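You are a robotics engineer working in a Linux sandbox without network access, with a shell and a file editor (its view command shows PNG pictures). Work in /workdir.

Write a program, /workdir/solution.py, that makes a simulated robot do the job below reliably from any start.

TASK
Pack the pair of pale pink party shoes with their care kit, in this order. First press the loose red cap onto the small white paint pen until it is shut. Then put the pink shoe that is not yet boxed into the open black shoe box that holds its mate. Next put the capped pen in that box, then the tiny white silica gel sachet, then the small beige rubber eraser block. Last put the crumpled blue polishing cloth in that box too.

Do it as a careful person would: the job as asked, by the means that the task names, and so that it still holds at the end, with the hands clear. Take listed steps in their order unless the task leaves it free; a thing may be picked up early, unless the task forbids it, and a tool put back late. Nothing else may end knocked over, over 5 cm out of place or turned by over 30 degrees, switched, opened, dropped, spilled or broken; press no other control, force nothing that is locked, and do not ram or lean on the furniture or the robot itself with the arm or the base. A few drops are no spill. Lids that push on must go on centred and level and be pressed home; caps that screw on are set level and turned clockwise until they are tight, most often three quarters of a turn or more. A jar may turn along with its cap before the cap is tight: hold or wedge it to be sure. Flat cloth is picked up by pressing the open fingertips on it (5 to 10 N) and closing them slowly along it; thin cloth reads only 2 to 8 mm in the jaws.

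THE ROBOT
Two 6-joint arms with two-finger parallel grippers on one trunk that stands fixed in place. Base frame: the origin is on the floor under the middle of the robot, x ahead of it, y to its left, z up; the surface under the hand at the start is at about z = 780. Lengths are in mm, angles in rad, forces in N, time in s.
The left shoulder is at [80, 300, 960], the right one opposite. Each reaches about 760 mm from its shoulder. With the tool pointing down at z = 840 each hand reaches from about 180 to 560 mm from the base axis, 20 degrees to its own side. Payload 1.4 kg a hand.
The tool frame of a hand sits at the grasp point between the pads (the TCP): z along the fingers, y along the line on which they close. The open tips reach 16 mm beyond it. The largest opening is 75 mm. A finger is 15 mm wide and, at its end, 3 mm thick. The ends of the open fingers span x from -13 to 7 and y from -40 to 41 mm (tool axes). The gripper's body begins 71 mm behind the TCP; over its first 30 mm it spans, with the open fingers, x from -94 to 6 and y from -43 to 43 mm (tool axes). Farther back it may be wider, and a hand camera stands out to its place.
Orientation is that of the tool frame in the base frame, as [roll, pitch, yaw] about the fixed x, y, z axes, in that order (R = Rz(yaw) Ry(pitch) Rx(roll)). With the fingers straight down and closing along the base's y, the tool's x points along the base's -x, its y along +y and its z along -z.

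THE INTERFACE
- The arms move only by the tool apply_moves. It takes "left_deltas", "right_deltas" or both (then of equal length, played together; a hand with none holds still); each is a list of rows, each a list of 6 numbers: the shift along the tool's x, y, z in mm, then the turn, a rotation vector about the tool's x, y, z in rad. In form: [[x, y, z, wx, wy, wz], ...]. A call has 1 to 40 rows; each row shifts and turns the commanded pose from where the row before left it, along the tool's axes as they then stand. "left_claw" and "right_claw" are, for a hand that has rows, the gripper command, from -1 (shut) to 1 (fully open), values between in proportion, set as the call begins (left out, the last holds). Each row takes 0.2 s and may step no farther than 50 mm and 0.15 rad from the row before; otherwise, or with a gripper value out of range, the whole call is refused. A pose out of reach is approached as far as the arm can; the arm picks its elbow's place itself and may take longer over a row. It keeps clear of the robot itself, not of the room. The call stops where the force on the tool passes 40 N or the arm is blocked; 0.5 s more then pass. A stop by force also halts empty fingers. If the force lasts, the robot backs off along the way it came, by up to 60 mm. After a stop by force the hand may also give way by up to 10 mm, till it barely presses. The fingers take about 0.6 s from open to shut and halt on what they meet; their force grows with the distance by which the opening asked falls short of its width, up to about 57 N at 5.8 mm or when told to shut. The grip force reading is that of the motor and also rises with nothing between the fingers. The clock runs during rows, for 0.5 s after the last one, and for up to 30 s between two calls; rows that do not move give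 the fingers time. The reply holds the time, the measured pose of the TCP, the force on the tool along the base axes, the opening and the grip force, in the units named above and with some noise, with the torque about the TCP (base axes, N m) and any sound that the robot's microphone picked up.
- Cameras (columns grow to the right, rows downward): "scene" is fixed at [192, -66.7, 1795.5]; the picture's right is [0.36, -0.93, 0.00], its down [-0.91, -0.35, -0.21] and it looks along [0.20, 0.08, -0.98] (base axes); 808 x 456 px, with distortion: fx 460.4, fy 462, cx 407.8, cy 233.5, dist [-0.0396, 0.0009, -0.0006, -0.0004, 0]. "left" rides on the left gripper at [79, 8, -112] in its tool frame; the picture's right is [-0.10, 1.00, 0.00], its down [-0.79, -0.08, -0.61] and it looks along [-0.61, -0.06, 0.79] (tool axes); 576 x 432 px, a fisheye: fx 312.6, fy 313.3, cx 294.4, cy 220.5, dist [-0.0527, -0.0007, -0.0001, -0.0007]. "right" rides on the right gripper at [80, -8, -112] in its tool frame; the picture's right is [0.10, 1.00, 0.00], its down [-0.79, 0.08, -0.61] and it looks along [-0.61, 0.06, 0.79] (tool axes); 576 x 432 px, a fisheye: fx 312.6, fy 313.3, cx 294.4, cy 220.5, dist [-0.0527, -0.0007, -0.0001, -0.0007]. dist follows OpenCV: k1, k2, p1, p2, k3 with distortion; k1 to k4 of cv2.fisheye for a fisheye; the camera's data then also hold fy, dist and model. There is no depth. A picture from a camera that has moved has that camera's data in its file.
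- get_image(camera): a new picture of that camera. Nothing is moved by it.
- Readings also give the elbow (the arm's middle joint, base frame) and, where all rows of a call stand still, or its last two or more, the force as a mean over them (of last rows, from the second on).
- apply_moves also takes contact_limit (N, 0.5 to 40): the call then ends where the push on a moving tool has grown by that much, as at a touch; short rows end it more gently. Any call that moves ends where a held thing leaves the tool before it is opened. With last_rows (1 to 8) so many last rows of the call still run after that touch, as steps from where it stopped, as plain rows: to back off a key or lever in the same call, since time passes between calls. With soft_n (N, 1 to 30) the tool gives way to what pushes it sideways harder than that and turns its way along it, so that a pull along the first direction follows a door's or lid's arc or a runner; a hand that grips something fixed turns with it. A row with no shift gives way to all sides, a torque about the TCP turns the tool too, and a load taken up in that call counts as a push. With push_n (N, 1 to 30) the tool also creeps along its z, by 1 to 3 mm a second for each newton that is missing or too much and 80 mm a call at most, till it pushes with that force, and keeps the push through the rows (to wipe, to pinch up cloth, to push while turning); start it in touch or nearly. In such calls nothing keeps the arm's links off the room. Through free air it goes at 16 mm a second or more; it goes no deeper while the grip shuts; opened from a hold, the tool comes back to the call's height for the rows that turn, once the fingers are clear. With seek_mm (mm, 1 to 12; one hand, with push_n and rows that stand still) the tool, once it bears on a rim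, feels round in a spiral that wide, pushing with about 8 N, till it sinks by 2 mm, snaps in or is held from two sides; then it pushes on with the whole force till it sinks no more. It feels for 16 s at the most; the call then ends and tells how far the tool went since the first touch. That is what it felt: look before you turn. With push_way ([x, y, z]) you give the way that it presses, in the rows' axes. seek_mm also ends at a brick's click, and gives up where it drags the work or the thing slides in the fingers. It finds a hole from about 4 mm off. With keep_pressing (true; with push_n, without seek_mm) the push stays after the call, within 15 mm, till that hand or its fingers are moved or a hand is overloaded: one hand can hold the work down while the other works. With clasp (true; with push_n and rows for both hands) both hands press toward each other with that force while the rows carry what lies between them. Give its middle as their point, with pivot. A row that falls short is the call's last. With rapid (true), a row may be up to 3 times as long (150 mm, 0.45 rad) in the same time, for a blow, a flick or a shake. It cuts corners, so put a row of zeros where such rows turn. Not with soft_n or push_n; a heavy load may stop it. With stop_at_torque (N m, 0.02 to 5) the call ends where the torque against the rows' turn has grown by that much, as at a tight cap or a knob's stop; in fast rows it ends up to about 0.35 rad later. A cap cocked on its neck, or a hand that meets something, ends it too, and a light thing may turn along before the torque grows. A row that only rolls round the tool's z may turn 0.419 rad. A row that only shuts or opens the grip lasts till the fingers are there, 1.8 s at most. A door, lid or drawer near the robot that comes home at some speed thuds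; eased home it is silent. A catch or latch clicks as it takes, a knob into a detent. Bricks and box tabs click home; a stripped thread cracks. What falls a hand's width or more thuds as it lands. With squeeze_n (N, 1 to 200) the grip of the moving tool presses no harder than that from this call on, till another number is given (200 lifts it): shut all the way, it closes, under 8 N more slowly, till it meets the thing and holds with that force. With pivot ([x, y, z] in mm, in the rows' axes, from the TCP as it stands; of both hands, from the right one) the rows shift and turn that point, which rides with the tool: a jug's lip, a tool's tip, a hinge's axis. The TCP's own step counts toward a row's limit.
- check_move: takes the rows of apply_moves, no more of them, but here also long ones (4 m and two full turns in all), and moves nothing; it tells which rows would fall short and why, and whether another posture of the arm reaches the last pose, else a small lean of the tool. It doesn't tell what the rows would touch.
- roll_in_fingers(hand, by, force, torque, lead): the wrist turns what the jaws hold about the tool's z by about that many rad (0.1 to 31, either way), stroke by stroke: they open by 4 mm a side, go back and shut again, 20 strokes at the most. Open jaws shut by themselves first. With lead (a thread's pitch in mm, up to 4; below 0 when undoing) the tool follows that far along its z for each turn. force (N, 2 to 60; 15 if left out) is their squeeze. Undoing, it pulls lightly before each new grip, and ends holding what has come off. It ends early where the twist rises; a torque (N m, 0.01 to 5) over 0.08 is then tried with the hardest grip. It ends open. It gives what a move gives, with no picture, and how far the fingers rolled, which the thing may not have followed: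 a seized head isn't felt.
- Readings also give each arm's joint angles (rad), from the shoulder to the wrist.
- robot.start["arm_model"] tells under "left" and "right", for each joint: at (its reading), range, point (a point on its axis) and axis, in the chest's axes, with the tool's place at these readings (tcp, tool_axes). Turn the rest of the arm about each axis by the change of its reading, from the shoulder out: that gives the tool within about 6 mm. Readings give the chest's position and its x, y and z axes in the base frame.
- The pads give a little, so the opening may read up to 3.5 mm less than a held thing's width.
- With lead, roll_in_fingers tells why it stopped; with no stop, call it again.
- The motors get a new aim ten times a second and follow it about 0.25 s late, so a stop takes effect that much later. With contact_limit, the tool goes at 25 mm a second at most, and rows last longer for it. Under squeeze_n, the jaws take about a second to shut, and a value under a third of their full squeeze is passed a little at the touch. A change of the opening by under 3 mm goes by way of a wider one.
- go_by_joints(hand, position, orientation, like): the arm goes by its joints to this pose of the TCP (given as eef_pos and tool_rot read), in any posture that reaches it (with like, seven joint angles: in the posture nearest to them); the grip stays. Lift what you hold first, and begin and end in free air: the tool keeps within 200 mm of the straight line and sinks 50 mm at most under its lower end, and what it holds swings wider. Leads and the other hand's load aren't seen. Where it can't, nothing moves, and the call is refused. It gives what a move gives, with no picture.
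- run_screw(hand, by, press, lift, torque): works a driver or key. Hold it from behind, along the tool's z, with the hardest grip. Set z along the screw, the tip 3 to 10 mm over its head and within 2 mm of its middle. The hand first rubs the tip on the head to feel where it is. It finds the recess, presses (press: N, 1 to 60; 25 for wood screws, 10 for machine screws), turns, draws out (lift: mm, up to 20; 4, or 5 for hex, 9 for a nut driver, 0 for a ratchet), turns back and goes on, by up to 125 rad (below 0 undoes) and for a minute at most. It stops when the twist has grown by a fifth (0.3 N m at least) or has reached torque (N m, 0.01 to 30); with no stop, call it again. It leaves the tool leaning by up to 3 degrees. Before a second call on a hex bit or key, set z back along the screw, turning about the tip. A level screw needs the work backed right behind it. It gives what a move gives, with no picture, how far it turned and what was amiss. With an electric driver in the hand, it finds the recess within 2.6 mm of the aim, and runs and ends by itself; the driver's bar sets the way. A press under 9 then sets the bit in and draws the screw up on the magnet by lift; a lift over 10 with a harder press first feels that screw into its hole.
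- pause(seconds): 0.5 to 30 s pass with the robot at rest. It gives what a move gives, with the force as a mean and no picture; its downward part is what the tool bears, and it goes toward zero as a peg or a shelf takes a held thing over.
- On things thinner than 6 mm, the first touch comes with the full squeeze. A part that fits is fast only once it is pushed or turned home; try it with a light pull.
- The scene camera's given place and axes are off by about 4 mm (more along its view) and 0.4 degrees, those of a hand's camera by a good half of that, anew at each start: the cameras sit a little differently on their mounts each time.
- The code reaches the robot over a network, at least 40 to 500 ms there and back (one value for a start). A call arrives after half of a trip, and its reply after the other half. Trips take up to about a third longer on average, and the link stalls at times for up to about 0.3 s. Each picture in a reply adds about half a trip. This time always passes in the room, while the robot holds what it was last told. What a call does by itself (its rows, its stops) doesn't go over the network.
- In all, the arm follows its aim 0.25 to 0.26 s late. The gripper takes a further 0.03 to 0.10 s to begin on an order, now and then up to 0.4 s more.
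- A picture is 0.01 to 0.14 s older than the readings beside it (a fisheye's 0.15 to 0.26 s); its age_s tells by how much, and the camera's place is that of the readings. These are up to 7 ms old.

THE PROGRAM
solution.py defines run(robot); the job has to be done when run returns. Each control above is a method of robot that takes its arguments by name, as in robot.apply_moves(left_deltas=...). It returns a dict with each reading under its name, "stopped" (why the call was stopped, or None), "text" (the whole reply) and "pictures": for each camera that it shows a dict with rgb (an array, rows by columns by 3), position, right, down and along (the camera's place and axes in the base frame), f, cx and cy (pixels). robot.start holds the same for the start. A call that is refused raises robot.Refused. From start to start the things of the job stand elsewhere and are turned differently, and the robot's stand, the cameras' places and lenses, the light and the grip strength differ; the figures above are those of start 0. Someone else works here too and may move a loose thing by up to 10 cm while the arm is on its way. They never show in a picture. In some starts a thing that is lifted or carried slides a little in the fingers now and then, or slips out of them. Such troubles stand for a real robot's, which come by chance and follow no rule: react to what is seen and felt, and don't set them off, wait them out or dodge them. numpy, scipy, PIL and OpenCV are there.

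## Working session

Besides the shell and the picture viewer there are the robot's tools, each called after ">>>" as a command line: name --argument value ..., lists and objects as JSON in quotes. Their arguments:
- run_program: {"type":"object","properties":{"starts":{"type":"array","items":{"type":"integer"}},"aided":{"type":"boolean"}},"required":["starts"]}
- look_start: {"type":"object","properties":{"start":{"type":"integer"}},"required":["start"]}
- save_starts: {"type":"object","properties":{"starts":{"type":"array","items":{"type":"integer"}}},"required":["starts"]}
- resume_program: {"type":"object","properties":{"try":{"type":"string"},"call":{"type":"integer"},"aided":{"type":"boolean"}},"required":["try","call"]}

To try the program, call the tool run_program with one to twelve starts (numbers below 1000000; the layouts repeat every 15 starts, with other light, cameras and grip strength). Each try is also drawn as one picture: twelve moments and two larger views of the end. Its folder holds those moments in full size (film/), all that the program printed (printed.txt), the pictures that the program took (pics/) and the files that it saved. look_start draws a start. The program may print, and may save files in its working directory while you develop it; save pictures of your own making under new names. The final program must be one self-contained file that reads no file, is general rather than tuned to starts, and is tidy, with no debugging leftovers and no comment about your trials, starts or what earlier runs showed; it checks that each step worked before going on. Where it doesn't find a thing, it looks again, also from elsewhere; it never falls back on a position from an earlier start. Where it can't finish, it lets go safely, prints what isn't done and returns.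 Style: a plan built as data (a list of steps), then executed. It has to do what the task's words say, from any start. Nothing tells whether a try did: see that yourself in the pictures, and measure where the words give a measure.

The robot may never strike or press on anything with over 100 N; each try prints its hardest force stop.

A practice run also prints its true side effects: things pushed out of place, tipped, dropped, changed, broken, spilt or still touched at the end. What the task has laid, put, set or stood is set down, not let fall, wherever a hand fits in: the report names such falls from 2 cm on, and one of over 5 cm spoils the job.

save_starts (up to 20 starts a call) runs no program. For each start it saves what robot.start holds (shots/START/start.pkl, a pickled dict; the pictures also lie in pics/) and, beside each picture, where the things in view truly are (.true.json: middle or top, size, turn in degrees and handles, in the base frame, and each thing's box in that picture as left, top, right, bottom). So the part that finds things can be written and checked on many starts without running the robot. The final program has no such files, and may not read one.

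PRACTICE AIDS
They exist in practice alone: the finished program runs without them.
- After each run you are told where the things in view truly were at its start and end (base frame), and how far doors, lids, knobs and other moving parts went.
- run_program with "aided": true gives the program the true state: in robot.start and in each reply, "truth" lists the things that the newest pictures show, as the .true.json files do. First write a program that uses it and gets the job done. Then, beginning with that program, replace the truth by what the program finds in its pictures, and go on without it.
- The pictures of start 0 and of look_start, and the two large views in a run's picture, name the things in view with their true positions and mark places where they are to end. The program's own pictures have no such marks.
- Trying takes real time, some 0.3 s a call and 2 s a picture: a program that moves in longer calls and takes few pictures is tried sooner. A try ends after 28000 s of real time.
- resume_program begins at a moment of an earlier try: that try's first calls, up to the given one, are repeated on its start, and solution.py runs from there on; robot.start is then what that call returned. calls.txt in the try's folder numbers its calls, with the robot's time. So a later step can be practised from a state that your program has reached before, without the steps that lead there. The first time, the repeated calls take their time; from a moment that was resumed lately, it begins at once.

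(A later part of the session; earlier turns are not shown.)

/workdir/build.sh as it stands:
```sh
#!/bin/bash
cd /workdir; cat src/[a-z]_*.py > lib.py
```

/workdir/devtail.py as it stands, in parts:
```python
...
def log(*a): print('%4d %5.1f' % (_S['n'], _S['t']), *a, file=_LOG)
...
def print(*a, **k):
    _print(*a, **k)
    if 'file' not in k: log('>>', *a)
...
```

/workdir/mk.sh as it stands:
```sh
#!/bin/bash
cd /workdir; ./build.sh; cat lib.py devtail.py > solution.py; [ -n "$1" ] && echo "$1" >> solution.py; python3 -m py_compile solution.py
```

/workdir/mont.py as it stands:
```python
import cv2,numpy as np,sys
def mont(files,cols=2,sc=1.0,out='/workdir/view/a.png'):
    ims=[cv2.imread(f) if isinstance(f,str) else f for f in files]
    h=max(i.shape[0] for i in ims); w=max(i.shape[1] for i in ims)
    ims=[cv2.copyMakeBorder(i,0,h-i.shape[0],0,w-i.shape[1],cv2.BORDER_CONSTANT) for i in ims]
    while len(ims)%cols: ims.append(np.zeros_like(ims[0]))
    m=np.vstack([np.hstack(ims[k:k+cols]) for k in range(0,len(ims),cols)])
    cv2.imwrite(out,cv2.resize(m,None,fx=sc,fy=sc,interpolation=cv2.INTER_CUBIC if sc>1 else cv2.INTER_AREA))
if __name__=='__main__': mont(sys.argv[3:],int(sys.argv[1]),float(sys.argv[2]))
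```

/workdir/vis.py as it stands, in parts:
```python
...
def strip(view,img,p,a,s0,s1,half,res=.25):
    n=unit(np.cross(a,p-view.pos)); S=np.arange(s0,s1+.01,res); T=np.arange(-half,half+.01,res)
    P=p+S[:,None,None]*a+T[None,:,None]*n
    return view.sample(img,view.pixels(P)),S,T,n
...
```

View /workdir/view/b.png

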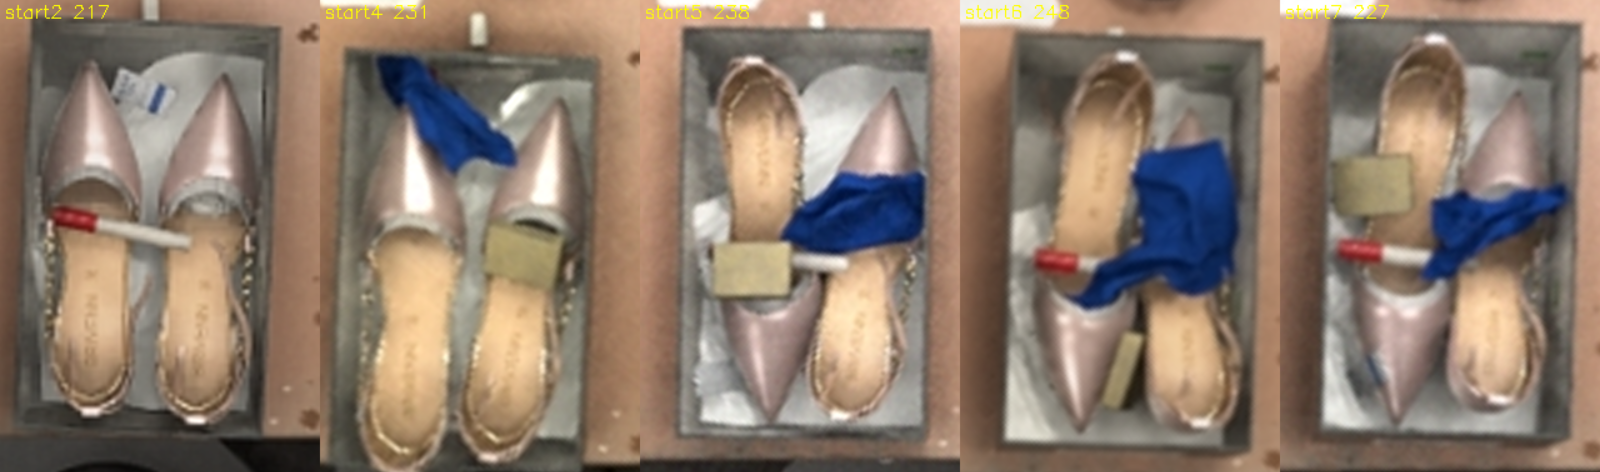

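```bash
cd /workdir; cat > sm.py <<'EOF'
import sys,re
for r in sys.argv[1:]:
    L=[re.sub(r' +',' ',l).replace('[ ','[').replace(' ]',']').strip() for l in open(f'runs/{r}/log.txt')]
    print('==',r); T={}; spot=''; pend=None; last=''
    for l in L:
        w=l.split(' ')
        if len(w)<3: continue
        if w[2]=='T': T[w[3]]=l.split('[')[1].split(']')[0]
        elif w[2]=='choose_spot': spot=l.split('choose_spot')[1]
        elif w[2]=='move': last=l.split('move')[1].split('] [')[0]+']'
        elif w[2]=='release':
            k='pen' if 'pen' in l else w[3]; pend=(k,f'{w[0]} {k}{spot} |{last} | {T.get(k)}'); spot=''
        elif w[2]=='survey' and pend: print(pend[1],'->',T.get(pend[0])); pend=None
        elif w[2]=='>>' and w[3]!='Done:' or (w[2]=='!!' and 'snap' not in l and 'stops so' not in l): print('   ',l[:200])
EOF
python3 sm.py 017_start2 017_start4 017_start5 017_start7; grep -h "calibrate" runs/017_start[457]/log.txt | grep False | cut -c1-90
```

```text
== 017_start2
55 pen | l [410.7 140. 798.6] lag [3.4 -2.3 5.6] | 395 141 791 -87 90 -> 395 142 787 -88 90
78 shoe | r [398. -7.8 848.7] lag [0.5 -4.7 6.7] | 460 -19 844 -94 7 -> 460 -16 843 -94 5
101 pen [0. -3.1 53.2] [-100.4 14. 15.] | l [473.1 -54.8 833.6] lag [2.6 -2.4 9.3] | 472 -42 818 166 89 -> 457 -41 809 -11 88
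124 sachet [97.1 3.1 43.6] [-100.4 38. 15.] | l [570.9 -52.1 822.5] lag [3. -1.7 7.8] | 568 -50 798 -1 26 -> 559 -51 796 -22 22
    132 295.6 >> put the eraser into the box: the eraser is not where it was seen
    149 331.6 >> put the eraser into the box: the eraser is not in the fingers, which read 0.0 mm
    157 345.2 >> FAILED: put the eraser into the box
    162 360.4 >> put the cloth into the box: the fingers met something above the cloth
    173 383.4 >> put the cloth into the box: the cloth is not where it was seen
    181 396.5 >> FAILED: put the cloth into the box
== 017_start4
69 pen | l [339.3 147.5 796.6] lag [2.8 -0.8 3.6] | 344 140 787 -88 90 -> 344 140 787 -88 90
92 shoe | r [327.7 -7.6 848.9] lag [0.7 -4.4 6.1] | 398 -13 849 -90 1 -> 395 -11 846 -91 4
    97 209.5 >> put the shoe into the box: the shoe in the box is not seen
    104 219.9 >> put the shoe into the box: the shoe in the box is not seen
    104 219.9 >> FAILED: put the shoe into the box
122 pen [109.3 9.3 39.2] [-105.8 26. 15.] | l [512.7 -47.3 818.8] lag [1.8 -1.1 8.7] | 523 -53 810 -152 101 -> 540 -51 791 178 90
145 sachet [91.1 9.3 49.2] [-105.8 14. 15.] | l [493.7 -48.1 827.5] lag [0.4 -1.6 7.3] | 505 -56 813 168 15 -> 511 -42 799 135 37
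168 eraser [0. -34. 61.9] [-105.8 14. 15.] | l [399. -84.9 839.5] lag [-1.2 0.2 6.6] | 411 -95 826 -102 14 -> 411 -94 821 -105 27
189 cloth [69.5 6.5 72.] [36.1 32. 0.] | r [472.4 -47.3 850.] lag [0.8 0.7 7.] | 510 -25 822 0 0 -> 511 -31 816 0 0
== 017_start5
59 pen | l [348.9 174.1 796.8] lag [1.4 -1.7 3.8] | 344 185 789 -87 90 -> 344 186 787 -90 90
83 shoe | r [487.1 13.8 844.3] lag [-1.6 -0.6 1.6] | 402 30 844 87 9 -> 402 29 844 87 6
    88 200.1 >> put the shoe into the box: the shoe in the box is not seen
    95 211.3 >> put the shoe into the box: the shoe in the box is not seen
    95 211.3 >> FAILED: put the shoe into the box
113 pen [-12.1 15.4 54.7] [-86.8 14. 0.] | l [403.5 -0.9 832.2] lag [1. 0.3 6.5] | 398 12 824 174 89 -> 395 13 817 -91 92
136 sachet [-97.1 52.5 61.7] [-71.8 22. 0.] | l [319.6 33.7 841.1] lag [1.6 -3.4 8.4] | 316 38 828 18 1 -> 311 65 806 2 127
159 eraser [-30.4 40.1 70.3] [-86.7 14. 0.] | l [386.4 23.9 851.9] lag [1.8 -0.4 10.7] | 381 34 839 -87 1 -> 385 34 832 -90 11
    167 401.1 >> put the eraser into the box: the eraser is not where it was seen
    178 426.2 >> put the eraser into the box: the eraser is not where it was seen
    178 426.2 >> FAILED: put the eraser into the box
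194 cloth [3. -13. 68.2] [-51.4 32. 0.] | r [417.7 -28. 846.3] lag [0.5 1.9 7.2] | 427 -42 828 0 0 -> 431 -39 829 0 0
== 017_start7
53 pen | l [347. 136.6 796.5] lag [2. -0.9 3.5] | 344 135 788 -90 90 -> 344 135 788 -90 90
77 shoe | r [484.2 -28.3 853.5] lag [-2.3 -0.4 9.1] | 399 -22 849 86 8 -> 401 -25 847 86 7
    82 180.7 >> put the shoe into the box: the shoe in the box is not seen
    89 190.9 >> put the shoe into the box: the shoe in the box is not seen
    89 190.9 >> FAILED: put the shoe into the box
107 pen [-6.1 15.4 55.5] [-90.6 14. 0.] | l [406.4 -43.7 834.8] lag [2. -1.8 8.3] | 408 -39 826 178 90 -> 403 -41 819 17 83
130 sachet [-103.2 46.3 58.8] [-60.6 14. 0.] | l [311. -10.6 842.2] lag [2.8 -2.5 12.4] | 314 -13 828 29 3 -> 312 -10 809 28 52
153 eraser [36.4 40.1 66.7] [-90.6 30. 0.] | l [450.5 -16.4 861.5] lag [3.1 1.3 23.8] | 452 -6 855 -91 2 -> 448 -7 836 -92 32
174 cloth [-3. -13. 66.1] [-40.3 32. 0.] | r [407.8 -69.2 842.6] lag [1.3 1.2 5.5] | 424 -90 829 0 0 -> 423 -93 830 0 0
    182 406.8 >> put the cloth into the box: the cloth is not where it was seen
    193 428.1 >> put the cloth into the box: the cloth is not where it was seen
    193 428.1 >> FAILED: put the cloth into the box
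 132 315.1 calibrate l False [320.   38.2 943.3] [ 4.9 -9.6 -5.6] [ 0.2  0.9 -4.2]
  70 160.2 calibrate r False [484.6 -29.4 981.2] [-1.5 -2.8 -0.2] [-0.9  0.2 -0.2]
```

```bash
cd /workdir; p=runs/017_start6/pics; python3 mont.py 3 0.85 $p/109_right.png $p/140_left.png $p/144_left.png $p/180_left.png $p/220_left.png $p/223_left.png $p/101_right.png $p/238_right.png $p/242_right.png
```

```text
(no output)
```

View /workdir/view/a.png

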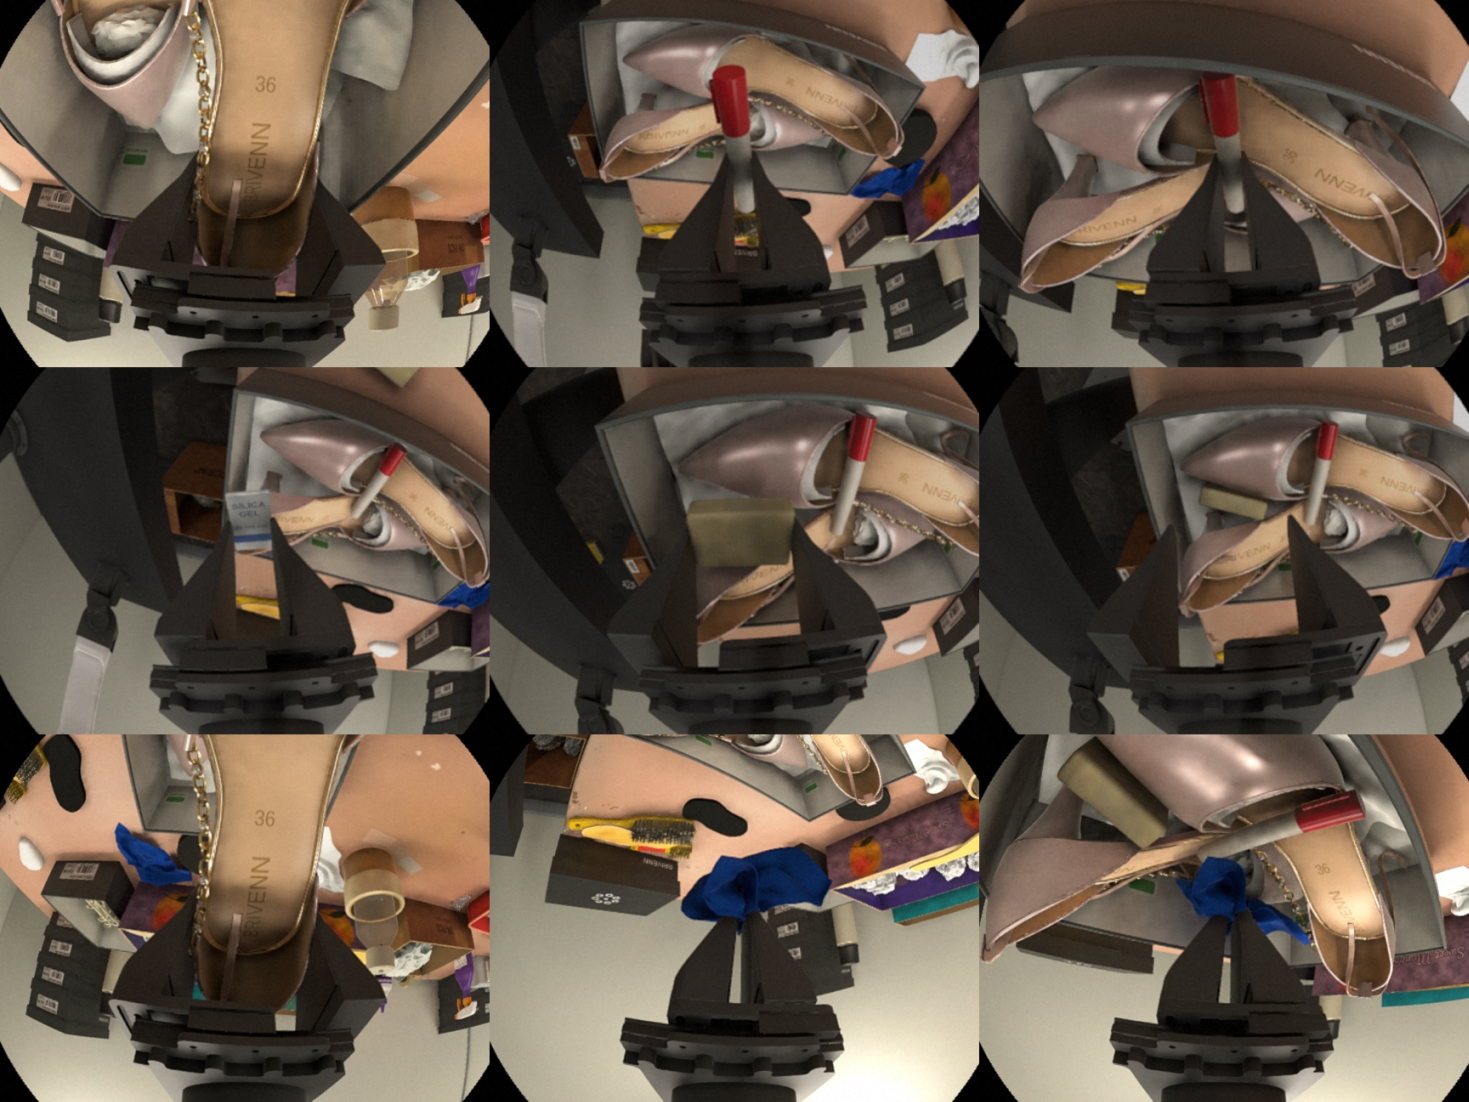

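```bash
cd /workdir; ./mk.sh "
def EXPERIMENT(job):
    h=job.left; r=job.robot.r
    q0=h.angles
    for q in ([.31,1.05,.36,1.44,1.65,.32],[.31,1.05,.36,1.3,1.65,.32],[.31,1.0,.6,1.44,1.65,.32],[.31,.8,.8,1.5,1.65,.32],[.31,1.2,.2,.8,1.65,.32],[.31,1.2,.36,1.0,1.65,.32],[.31,.8,.8,1.4,1.2,-1.],[.31,.8,.8,1.4,2.0,1.3],[.31,.8,.8,1.4,1.57,1.9],[.31,.8,.8,1.4,1.57,-1.9]):
        fr=[h.chain.frame(q0+(np.array(q)-q0)*p) for p in np.arange(1,21)/20]
        try: t=r.check_move(left_deltas=h.rows(fr))['text']
        except r.Refused as e: t=str(e)
        _print(q,fr[-1].position,[l for l in t.split('\n') if not l.startswith(('left_','right_','chest','t:'))])
    h.move(h.chain.frame(np.array([.31,.9,.8,1.08,1.64,.32])))
    for q in ([.31,.9,.7,1.3,1.65,.32],[.31,.9,.6,1.45,1.65,.32],[.31,1.0,.45,1.45,1.65,.32],[.31,1.05,.36,1.44,1.65,.32],[.31,1.05,.36,1.2,1.65,.32]):
        h.move(h.chain.frame(np.array(q))); _print(q,np.round(h.angles,2).tolist(),h.reading.position-h.aim.position,h.readings['left_force'])
"
```

```text
(no output)
```

>>> run_program --starts '[2]' --aided true

```text
start 2: the program ran to its end; ended at 12 s after 16 calls; force stops 0; side effects: none; picture: runs/018_start2/film.png
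truly, at the start (base frame, mm): paint pen middle [395.0, 138.0, 786.0], turned -88.0 degrees; right party shoe middle [415.0, -221.0, 834.0], turned -103.0 degrees; open shoe box top [461.0, -57.0, 783.0], turned -92.0 degrees; silica gel sachet middle [571.0, 245.0, 781.0], turned 101.0 degrees; crepe eraser middle [559.0, 140.0, 788.0], turned 178.0 degrees; polishing cloth middle [750.0, -207.0, 788.0], its own corners [[752.0, -128.0, 803.0], [667.0, -239.0, 781.0], [714.0, -252.0, 791.0], [813.0, -201.0, 799.0]], 94% lying open; ankle strap middle [345.0, -227.0, 841.0]; shoe brush middle [422.0, -378.0, 796.0], turned 20.0 degrees; hollow toe form middle [467.0, -233.0, 801.0], turned -103.0 degrees; pink right shoe ankle chain middle [378.0, -181.0, 827.0], turned to 0.0 degrees (shut -70.0, open 70.0); short end of the ankle strap middle [320.0, -186.0, 866.0]; worn insole middle [448.0, -413.0, 790.0], its own corners [[366.0, -395.0, 793.0], [348.0, -439.0, 790.0], [539.0, -403.0, 791.0], [544.0, -385.0, 786.0]], 100% lying open; foam half insole middle [553.0, -296.0, 784.0], its own corners [[504.0, -263.0, 784.0], [484.0, -300.0, 784.0], [605.0, -331.0, 784.0], [619.0, -293.0, 784.0]], 100% lying open; pink left shoe ankle chain middle [405.0, -119.0, 831.0], turned to 0.0 degrees (shut -70.0, open 70.0); ankle strap middle [386.0, -109.0, 847.0]; shoe box lid middle [385.0, 498.0, 850.0], turned -92.0 degrees
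truly, at the end (base frame, mm): paint pen middle [395.0, 138.0, 786.0], turned -88.0 degrees; right party shoe middle [415.0, -221.0, 834.0], turned -103.0 degrees; open shoe box top [461.0, -57.0, 783.0], turned -92.0 degrees; silica gel sachet middle [571.0, 245.0, 781.0], turned 101.0 degrees; crepe eraser middle [559.0, 140.0, 788.0], turned 178.0 degrees; polishing cloth middle [750.0, -207.0, 788.0], its own corners [[752.0, -128.0, 803.0], [667.0, -239.0, 781.0], [714.0, -252.0, 791.0], [813.0, -201.0, 799.0]], 94% lying open; bottle cap middle [703.0, 147.0, 936.0], turned -90.0 degrees; ankle strap middle [345.0, -227.0, 841.0]; screw-cap cleaner bottle middle [703.0, 147.0, 863.0], turned -90.0 degrees; masking tape middle [703.0, 149.0, 840.0], turned -90.0 degrees; shoe brush middle [422.0, -378.0, 796.0], turned 20.0 degrees; hollow toe form middle [467.0, -233.0, 801.0], turned -103.0 degrees; pink right shoe ankle chain middle [378.0, -181.0, 827.0], turned to 0.0 degrees (shut -70.0, open 70.0); short end of the ankle strap middle [320.0, -186.0, 866.0]; packing tape middle [703.0, 150.0, 801.0], turned -90.0 degrees; worn insole middle [448.0, -413.0, 790.0], its own corners [[366.0, -395.0, 793.0], [348.0, -439.0, 790.0], [539.0, -403.0, 791.0], [544.0, -385.0, 786.0]], 100% lying open
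truly, parts that move: pink right shoe ankle chain turns from -70 (shut) to 70 (open) degrees: 0 at the start, 0 to 0 on the way, 0 at the end; pink left shoe ankle chain turns from -70 (shut) to 70 (open) degrees: 0 at the start, 0 to 0 on the way, 0 at the end
[0.31, 1.05, 0.36, 1.44, 1.65, 0.32] [545.9 143.6 946.9] ['every row is in reach']
[0.31, 1.05, 0.36, 1.3, 1.65, 0.32] [577.9 133.4 953.4] ['every row is in reach']
[0.31, 1.0, 0.6, 1.44, 1.65, 0.32] [509.  155.5 911.4] ['every row is in reach']
[0.31, 0.8, 0.8, 1.5, 1.65, 0.32] [463.9 169.9 954.2] ['every row is in reach']
[0.31, 1.2, 0.2, 0.8, 1.65, 0.32] [695.4  95.7 980.8] ['every row is in reach']
[0.31, 1.2, 0.36, 1.0, 1.65, 0.32] [638.6 113.9 894. ] ['every row is in reach']
[0.31, 0.8, 0.8, 1.4, 1.2, -1.0] [496.6 133.1 953.3] ['every row is in reach']
[0.31, 0.8, 0.8, 1.4, 2.0, 1.3] [525.2 183.1 954.5] ['every row is in reach']
[0.31, 0.8, 0.8, 1.4, 1.57, 1.9] [527.2 106.4 960.8] ['every row is in reach']
[0.31, 0.8, 0.8, 1.4, 1.57, -1.9] [552.7 185.7 960.7] ['every row is in reach']
[0.31, 0.9, 0.7, 1.3, 1.65, 0.32] [0.31, 0.89, 0.72, 1.28, 1.64, 0.32] [ 1.6 -0.8  1.2] [0.5, -0.3, -0.4]
[0.31, 0.9, 0.6, 1.45, 1.65, 0.32] [0.31, 0.88, 0.64, 1.41, 1.65, 0.32] [ 4.3 -1.   0.1] [-5.2, 2.8, -3.2]
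[0.31, 1.0, 0.45, 1.45, 1.65, 0.32] [0.31, 0.98, 0.46, 1.34, 1.65, 0.32] [24.1 -6.5 12.7] [-0.9, 0.3, -0.7]
[0.31, 1.05, 0.36, 1.44, 1.65, 0.32] [0.31, 1.08, 0.41, 1.3, 1.65, 0.32] [ 25.2  -7.2 -23.2] [-32.6, 9.8, -16.3]
[0.31, 1.05, 0.36, 1.2, 1.65, 0.32] [0.31, 1.09, 0.43, 1.06, 1.65, 0.32] [ 20.1  -5.4 -35.3] [12.3, -3.0, 0.8]
```

```bash
cd /workdir; cat runs/018_start2/log.txt | grep -v " T " | cut -c1-200 | tail -8; ./mk.sh "
def EXPERIMENT(job):
    h=job.left; r=job.robot
    def say(tag): _print(tag,np.round(h.angles,2).tolist(),h.reading.position-h.aim.position,h.readings['left_force'],h.readings['t'])
    base=h.chain.frame(np.array([.31,.9,.8,1.08,1.64,.32]))
    h.move(base); say('base')
    for q in ([.31,1.0,.45,1.45,1.65,.32],[.31,1.1,.45,1.0,1.65,.32],[.31,1.15,.33,1.0,1.65,.32],[.31,.9,.6,1.5,1.65,.32],[.31,.7,1.0,1.5,1.65,.32]):
        h.move(h.chain.frame(np.array(q))); say(q)
        h.readings.update(r.pause(seconds=1.5)); say('   pause')
        h.move(base); say('   base')
"
```

```text
   1   5.1 move l [557.4 138.3 913.2] lag [-0.5  0.3  1.3] [-0.2 -0.2 -0.4] w 75.0
   2   6.4 move l [528.5 148.9 934.1] lag [ 1.6 -0.8  1.2] [-0.5 -0.6 -0.2] w 75.0
   3   7.8 move l [513.4 154.4 956.8] lag [ 4.3 -1.   0.1] [-0.5 -1.3 -0. ] w 75.0
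   4   8.9 move l [555.5 141.8 960.4] lag [24.1 -6.5 12.7] [-2.2 -6.6 -0. ] w 75.0
   5  10.1 move l [571.1 136.4 923.7] lag [ 25.2  -7.2 -23.2] [-1.1 -3.4 -0. ] w 75.0
   6  12.2 move l [620.2 120.9 925.6] lag [ 20.1  -5.4 -35.3] [-0.5 -1.3 -0. ] w 75.0
```

>>> run_program --starts '[2]'

```text
start 2: the program ran to its end; ended at 31 s after 16 calls; force stops 0; side effects: none; picture: runs/019_start2/film.png
truly, at the start (base frame, mm): paint pen middle [395.0, 138.0, 786.0], turned -88.0 degrees; right party shoe middle [415.0, -221.0, 834.0], turned -103.0 degrees; open shoe box top [461.0, -57.0, 783.0], turned -92.0 degrees; silica gel sachet middle [571.0, 245.0, 781.0], turned 101.0 degrees; crepe eraser middle [559.0, 140.0, 788.0], turned 178.0 degrees; polishing cloth middle [750.0, -207.0, 788.0], its own corners [[752.0, -128.0, 803.0], [667.0, -239.0, 781.0], [714.0, -252.0, 791.0], [813.0, -201.0, 799.0]], 94% lying open; ankle strap middle [345.0, -227.0, 841.0]; shoe brush middle [422.0, -378.0, 796.0], turned 20.0 degrees; hollow toe form middle [467.0, -233.0, 801.0], turned -103.0 degrees; pink right shoe ankle chain middle [378.0, -181.0, 827.0], turned to 0.0 degrees (shut -70.0, open 70.0); short end of the ankle strap middle [320.0, -186.0, 866.0]; worn insole middle [448.0, -413.0, 790.0], its own corners [[366.0, -395.0, 793.0], [348.0, -439.0, 790.0], [539.0, -403.0, 791.0], [544.0, -385.0, 786.0]], 100% lying open; foam half insole middle [553.0, -296.0, 784.0], its own corners [[504.0, -263.0, 784.0], [484.0, -300.0, 784.0], [605.0, -331.0, 784.0], [619.0, -293.0, 784.0]], 100% lying open; pink left shoe ankle chain middle [405.0, -119.0, 831.0], turned to 0.0 degrees (shut -70.0, open 70.0); ankle strap middle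 [386.0, -109.0, 847.0]; shoe box lid middle [385.0, 498.0, 850.0], turned -92.0 degrees
truly, at the end (base frame, mm): paint pen middle [395.0, 138.0, 786.0], turned -88.0 degrees; right party shoe middle [415.0, -221.0, 834.0], turned -103.0 degrees; open shoe box top [461.0, -57.0, 783.0], turned -92.0 degrees; silica gel sachet middle [571.0, 245.0, 781.0], turned 101.0 degrees; crepe eraser middle [559.0, 140.0, 788.0], turned 178.0 degrees; polishing cloth middle [750.0, -207.0, 788.0], its own corners [[752.0, -128.0, 803.0], [667.0, -239.0, 781.0], [714.0, -252.0, 791.0], [813.0, -201.0, 799.0]], 94% lying open; ankle strap middle [345.0, -227.0, 841.0]; shoe brush middle [422.0, -378.0, 796.0], turned 20.0 degrees; hollow toe form middle [467.0, -233.0, 801.0], turned -103.0 degrees; pink right shoe ankle chain middle [378.0, -181.0, 827.0], turned to 0.0 degrees (shut -70.0, open 70.0); short end of the ankle strap middle [320.0, -186.0, 866.0]; bottle cap middle [703.0, 147.0, 936.0], turned -90.0 degrees; worn insole middle [448.0, -413.0, 790.0], its own corners [[366.0, -395.0, 793.0], [348.0, -439.0, 790.0], [539.0, -403.0, 791.0], [544.0, -385.0, 786.0]], 100% lying open; screw-cap cleaner bottle middle [703.0, 147.0, 863.0], turned -90.0 degrees; masking tape middle [703.0, 149.0, 840.0], turned -90.0 degrees; packing tape middle [703.0, 150.0, 801.0], turned -90.0 degrees
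truly, parts that move: pink right shoe ankle chain turns from -70 (shut) to 70 (open) degrees: 0 at the start, 0 to 0 on the way, 0 at the end; pink left shoe ankle chain turns from -70 (shut) to 70 (open) degrees: 0 at the start, 0 to 0 on the way, 0 at the end
base [0.31, 0.89, 0.81, 1.08, 1.64, 0.32] [0.3 0.6 2.4] [3.4, -1.3, 1.1] 2.6
[0.31, 1.0, 0.45, 1.45, 1.65, 0.32] [0.31, 0.98, 0.48, 1.36, 1.65, 0.32] [17.  -5.2  7.2] [-12.2, 3.9, -6.3] 3.9
   pause [0.31, 0.97, 0.48, 1.34, 1.65, 0.32] [20.9 -6.6  9.4] [-12.4, 4.0, -4.5] 6.2
   base [0.31, 0.94, 0.78, 1.1, 1.65, 0.32] [ -3.    2.2 -15.8] [13.6, -4.8, 2.3] 7.5
[0.31, 1.1, 0.45, 1.0, 1.65, 0.32] [0.31, 1.09, 0.43, 1.0, 1.65, 0.32] [ 3.3 -0.9 13.4] [-11.2, 4.4, -1.7] 9.1
   pause [0.31, 1.1, 0.46, 1.01, 1.65, 0.32] [-3.7  1.3 -2.4] [-23.4, 6.6, -7.4] 11.3
   base [0.31, 0.96, 0.76, 1.12, 1.64, 0.32] [ -3.6   2.  -16.3] [11.3, -4.5, 2.3] 13.2
[0.31, 1.15, 0.33, 1.0, 1.65, 0.32] [0.31, 1.07, 0.45, 0.92, 1.65, 0.32] [ 1.7 -0.7 15.6] [-13.2, 4.4, -2.7] 14.9
   pause [0.31, 1.09, 0.45, 0.94, 1.65, 0.32] [-2.   0.6  2.8] [-15.5, 5.5, -3.3] 17.1
   base [0.31, 0.9, 0.82, 1.08, 1.64, 0.32] [-5.   4.  -9.1] [12.7, -4.6, 1.7] 19.1
[0.31, 0.9, 0.6, 1.5, 1.65, 0.32] [0.31, 0.88, 0.63, 1.42, 1.65, 0.32] [14.2 -3.6  1.5] [-8.1, 2.3, -5.5] 20.6
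   pause [0.31, 0.88, 0.63, 1.42, 1.65, 0.32] [14.  -4.6  1.6] [-5.8, 1.5, -3.2] 22.9
   base [0.31, 0.89, 0.83, 1.06, 1.64, 0.32] [-2.8  1.5 -5.3] [12.8, -4.1, 0.9] 24.7
[0.31, 0.7, 1.0, 1.5, 1.65, 0.32] [0.31, 0.7, 1.02, 1.48, 1.65, 0.32] [ 2.2 -1.3 -6.2] [5.0, -1.8, 0.9] 26.7
   pause [0.31, 0.7, 1.02, 1.48, 1.65, 0.32] [ 2.1 -1.3 -6.2] [5.6, -1.8, 1.0] 28.9
   base [0.31, 0.89, 0.81, 1.08, 1.65, 0.32] [-0.8  1.3  4. ] [-13.1, 4.6, -3.0] 30.9
```

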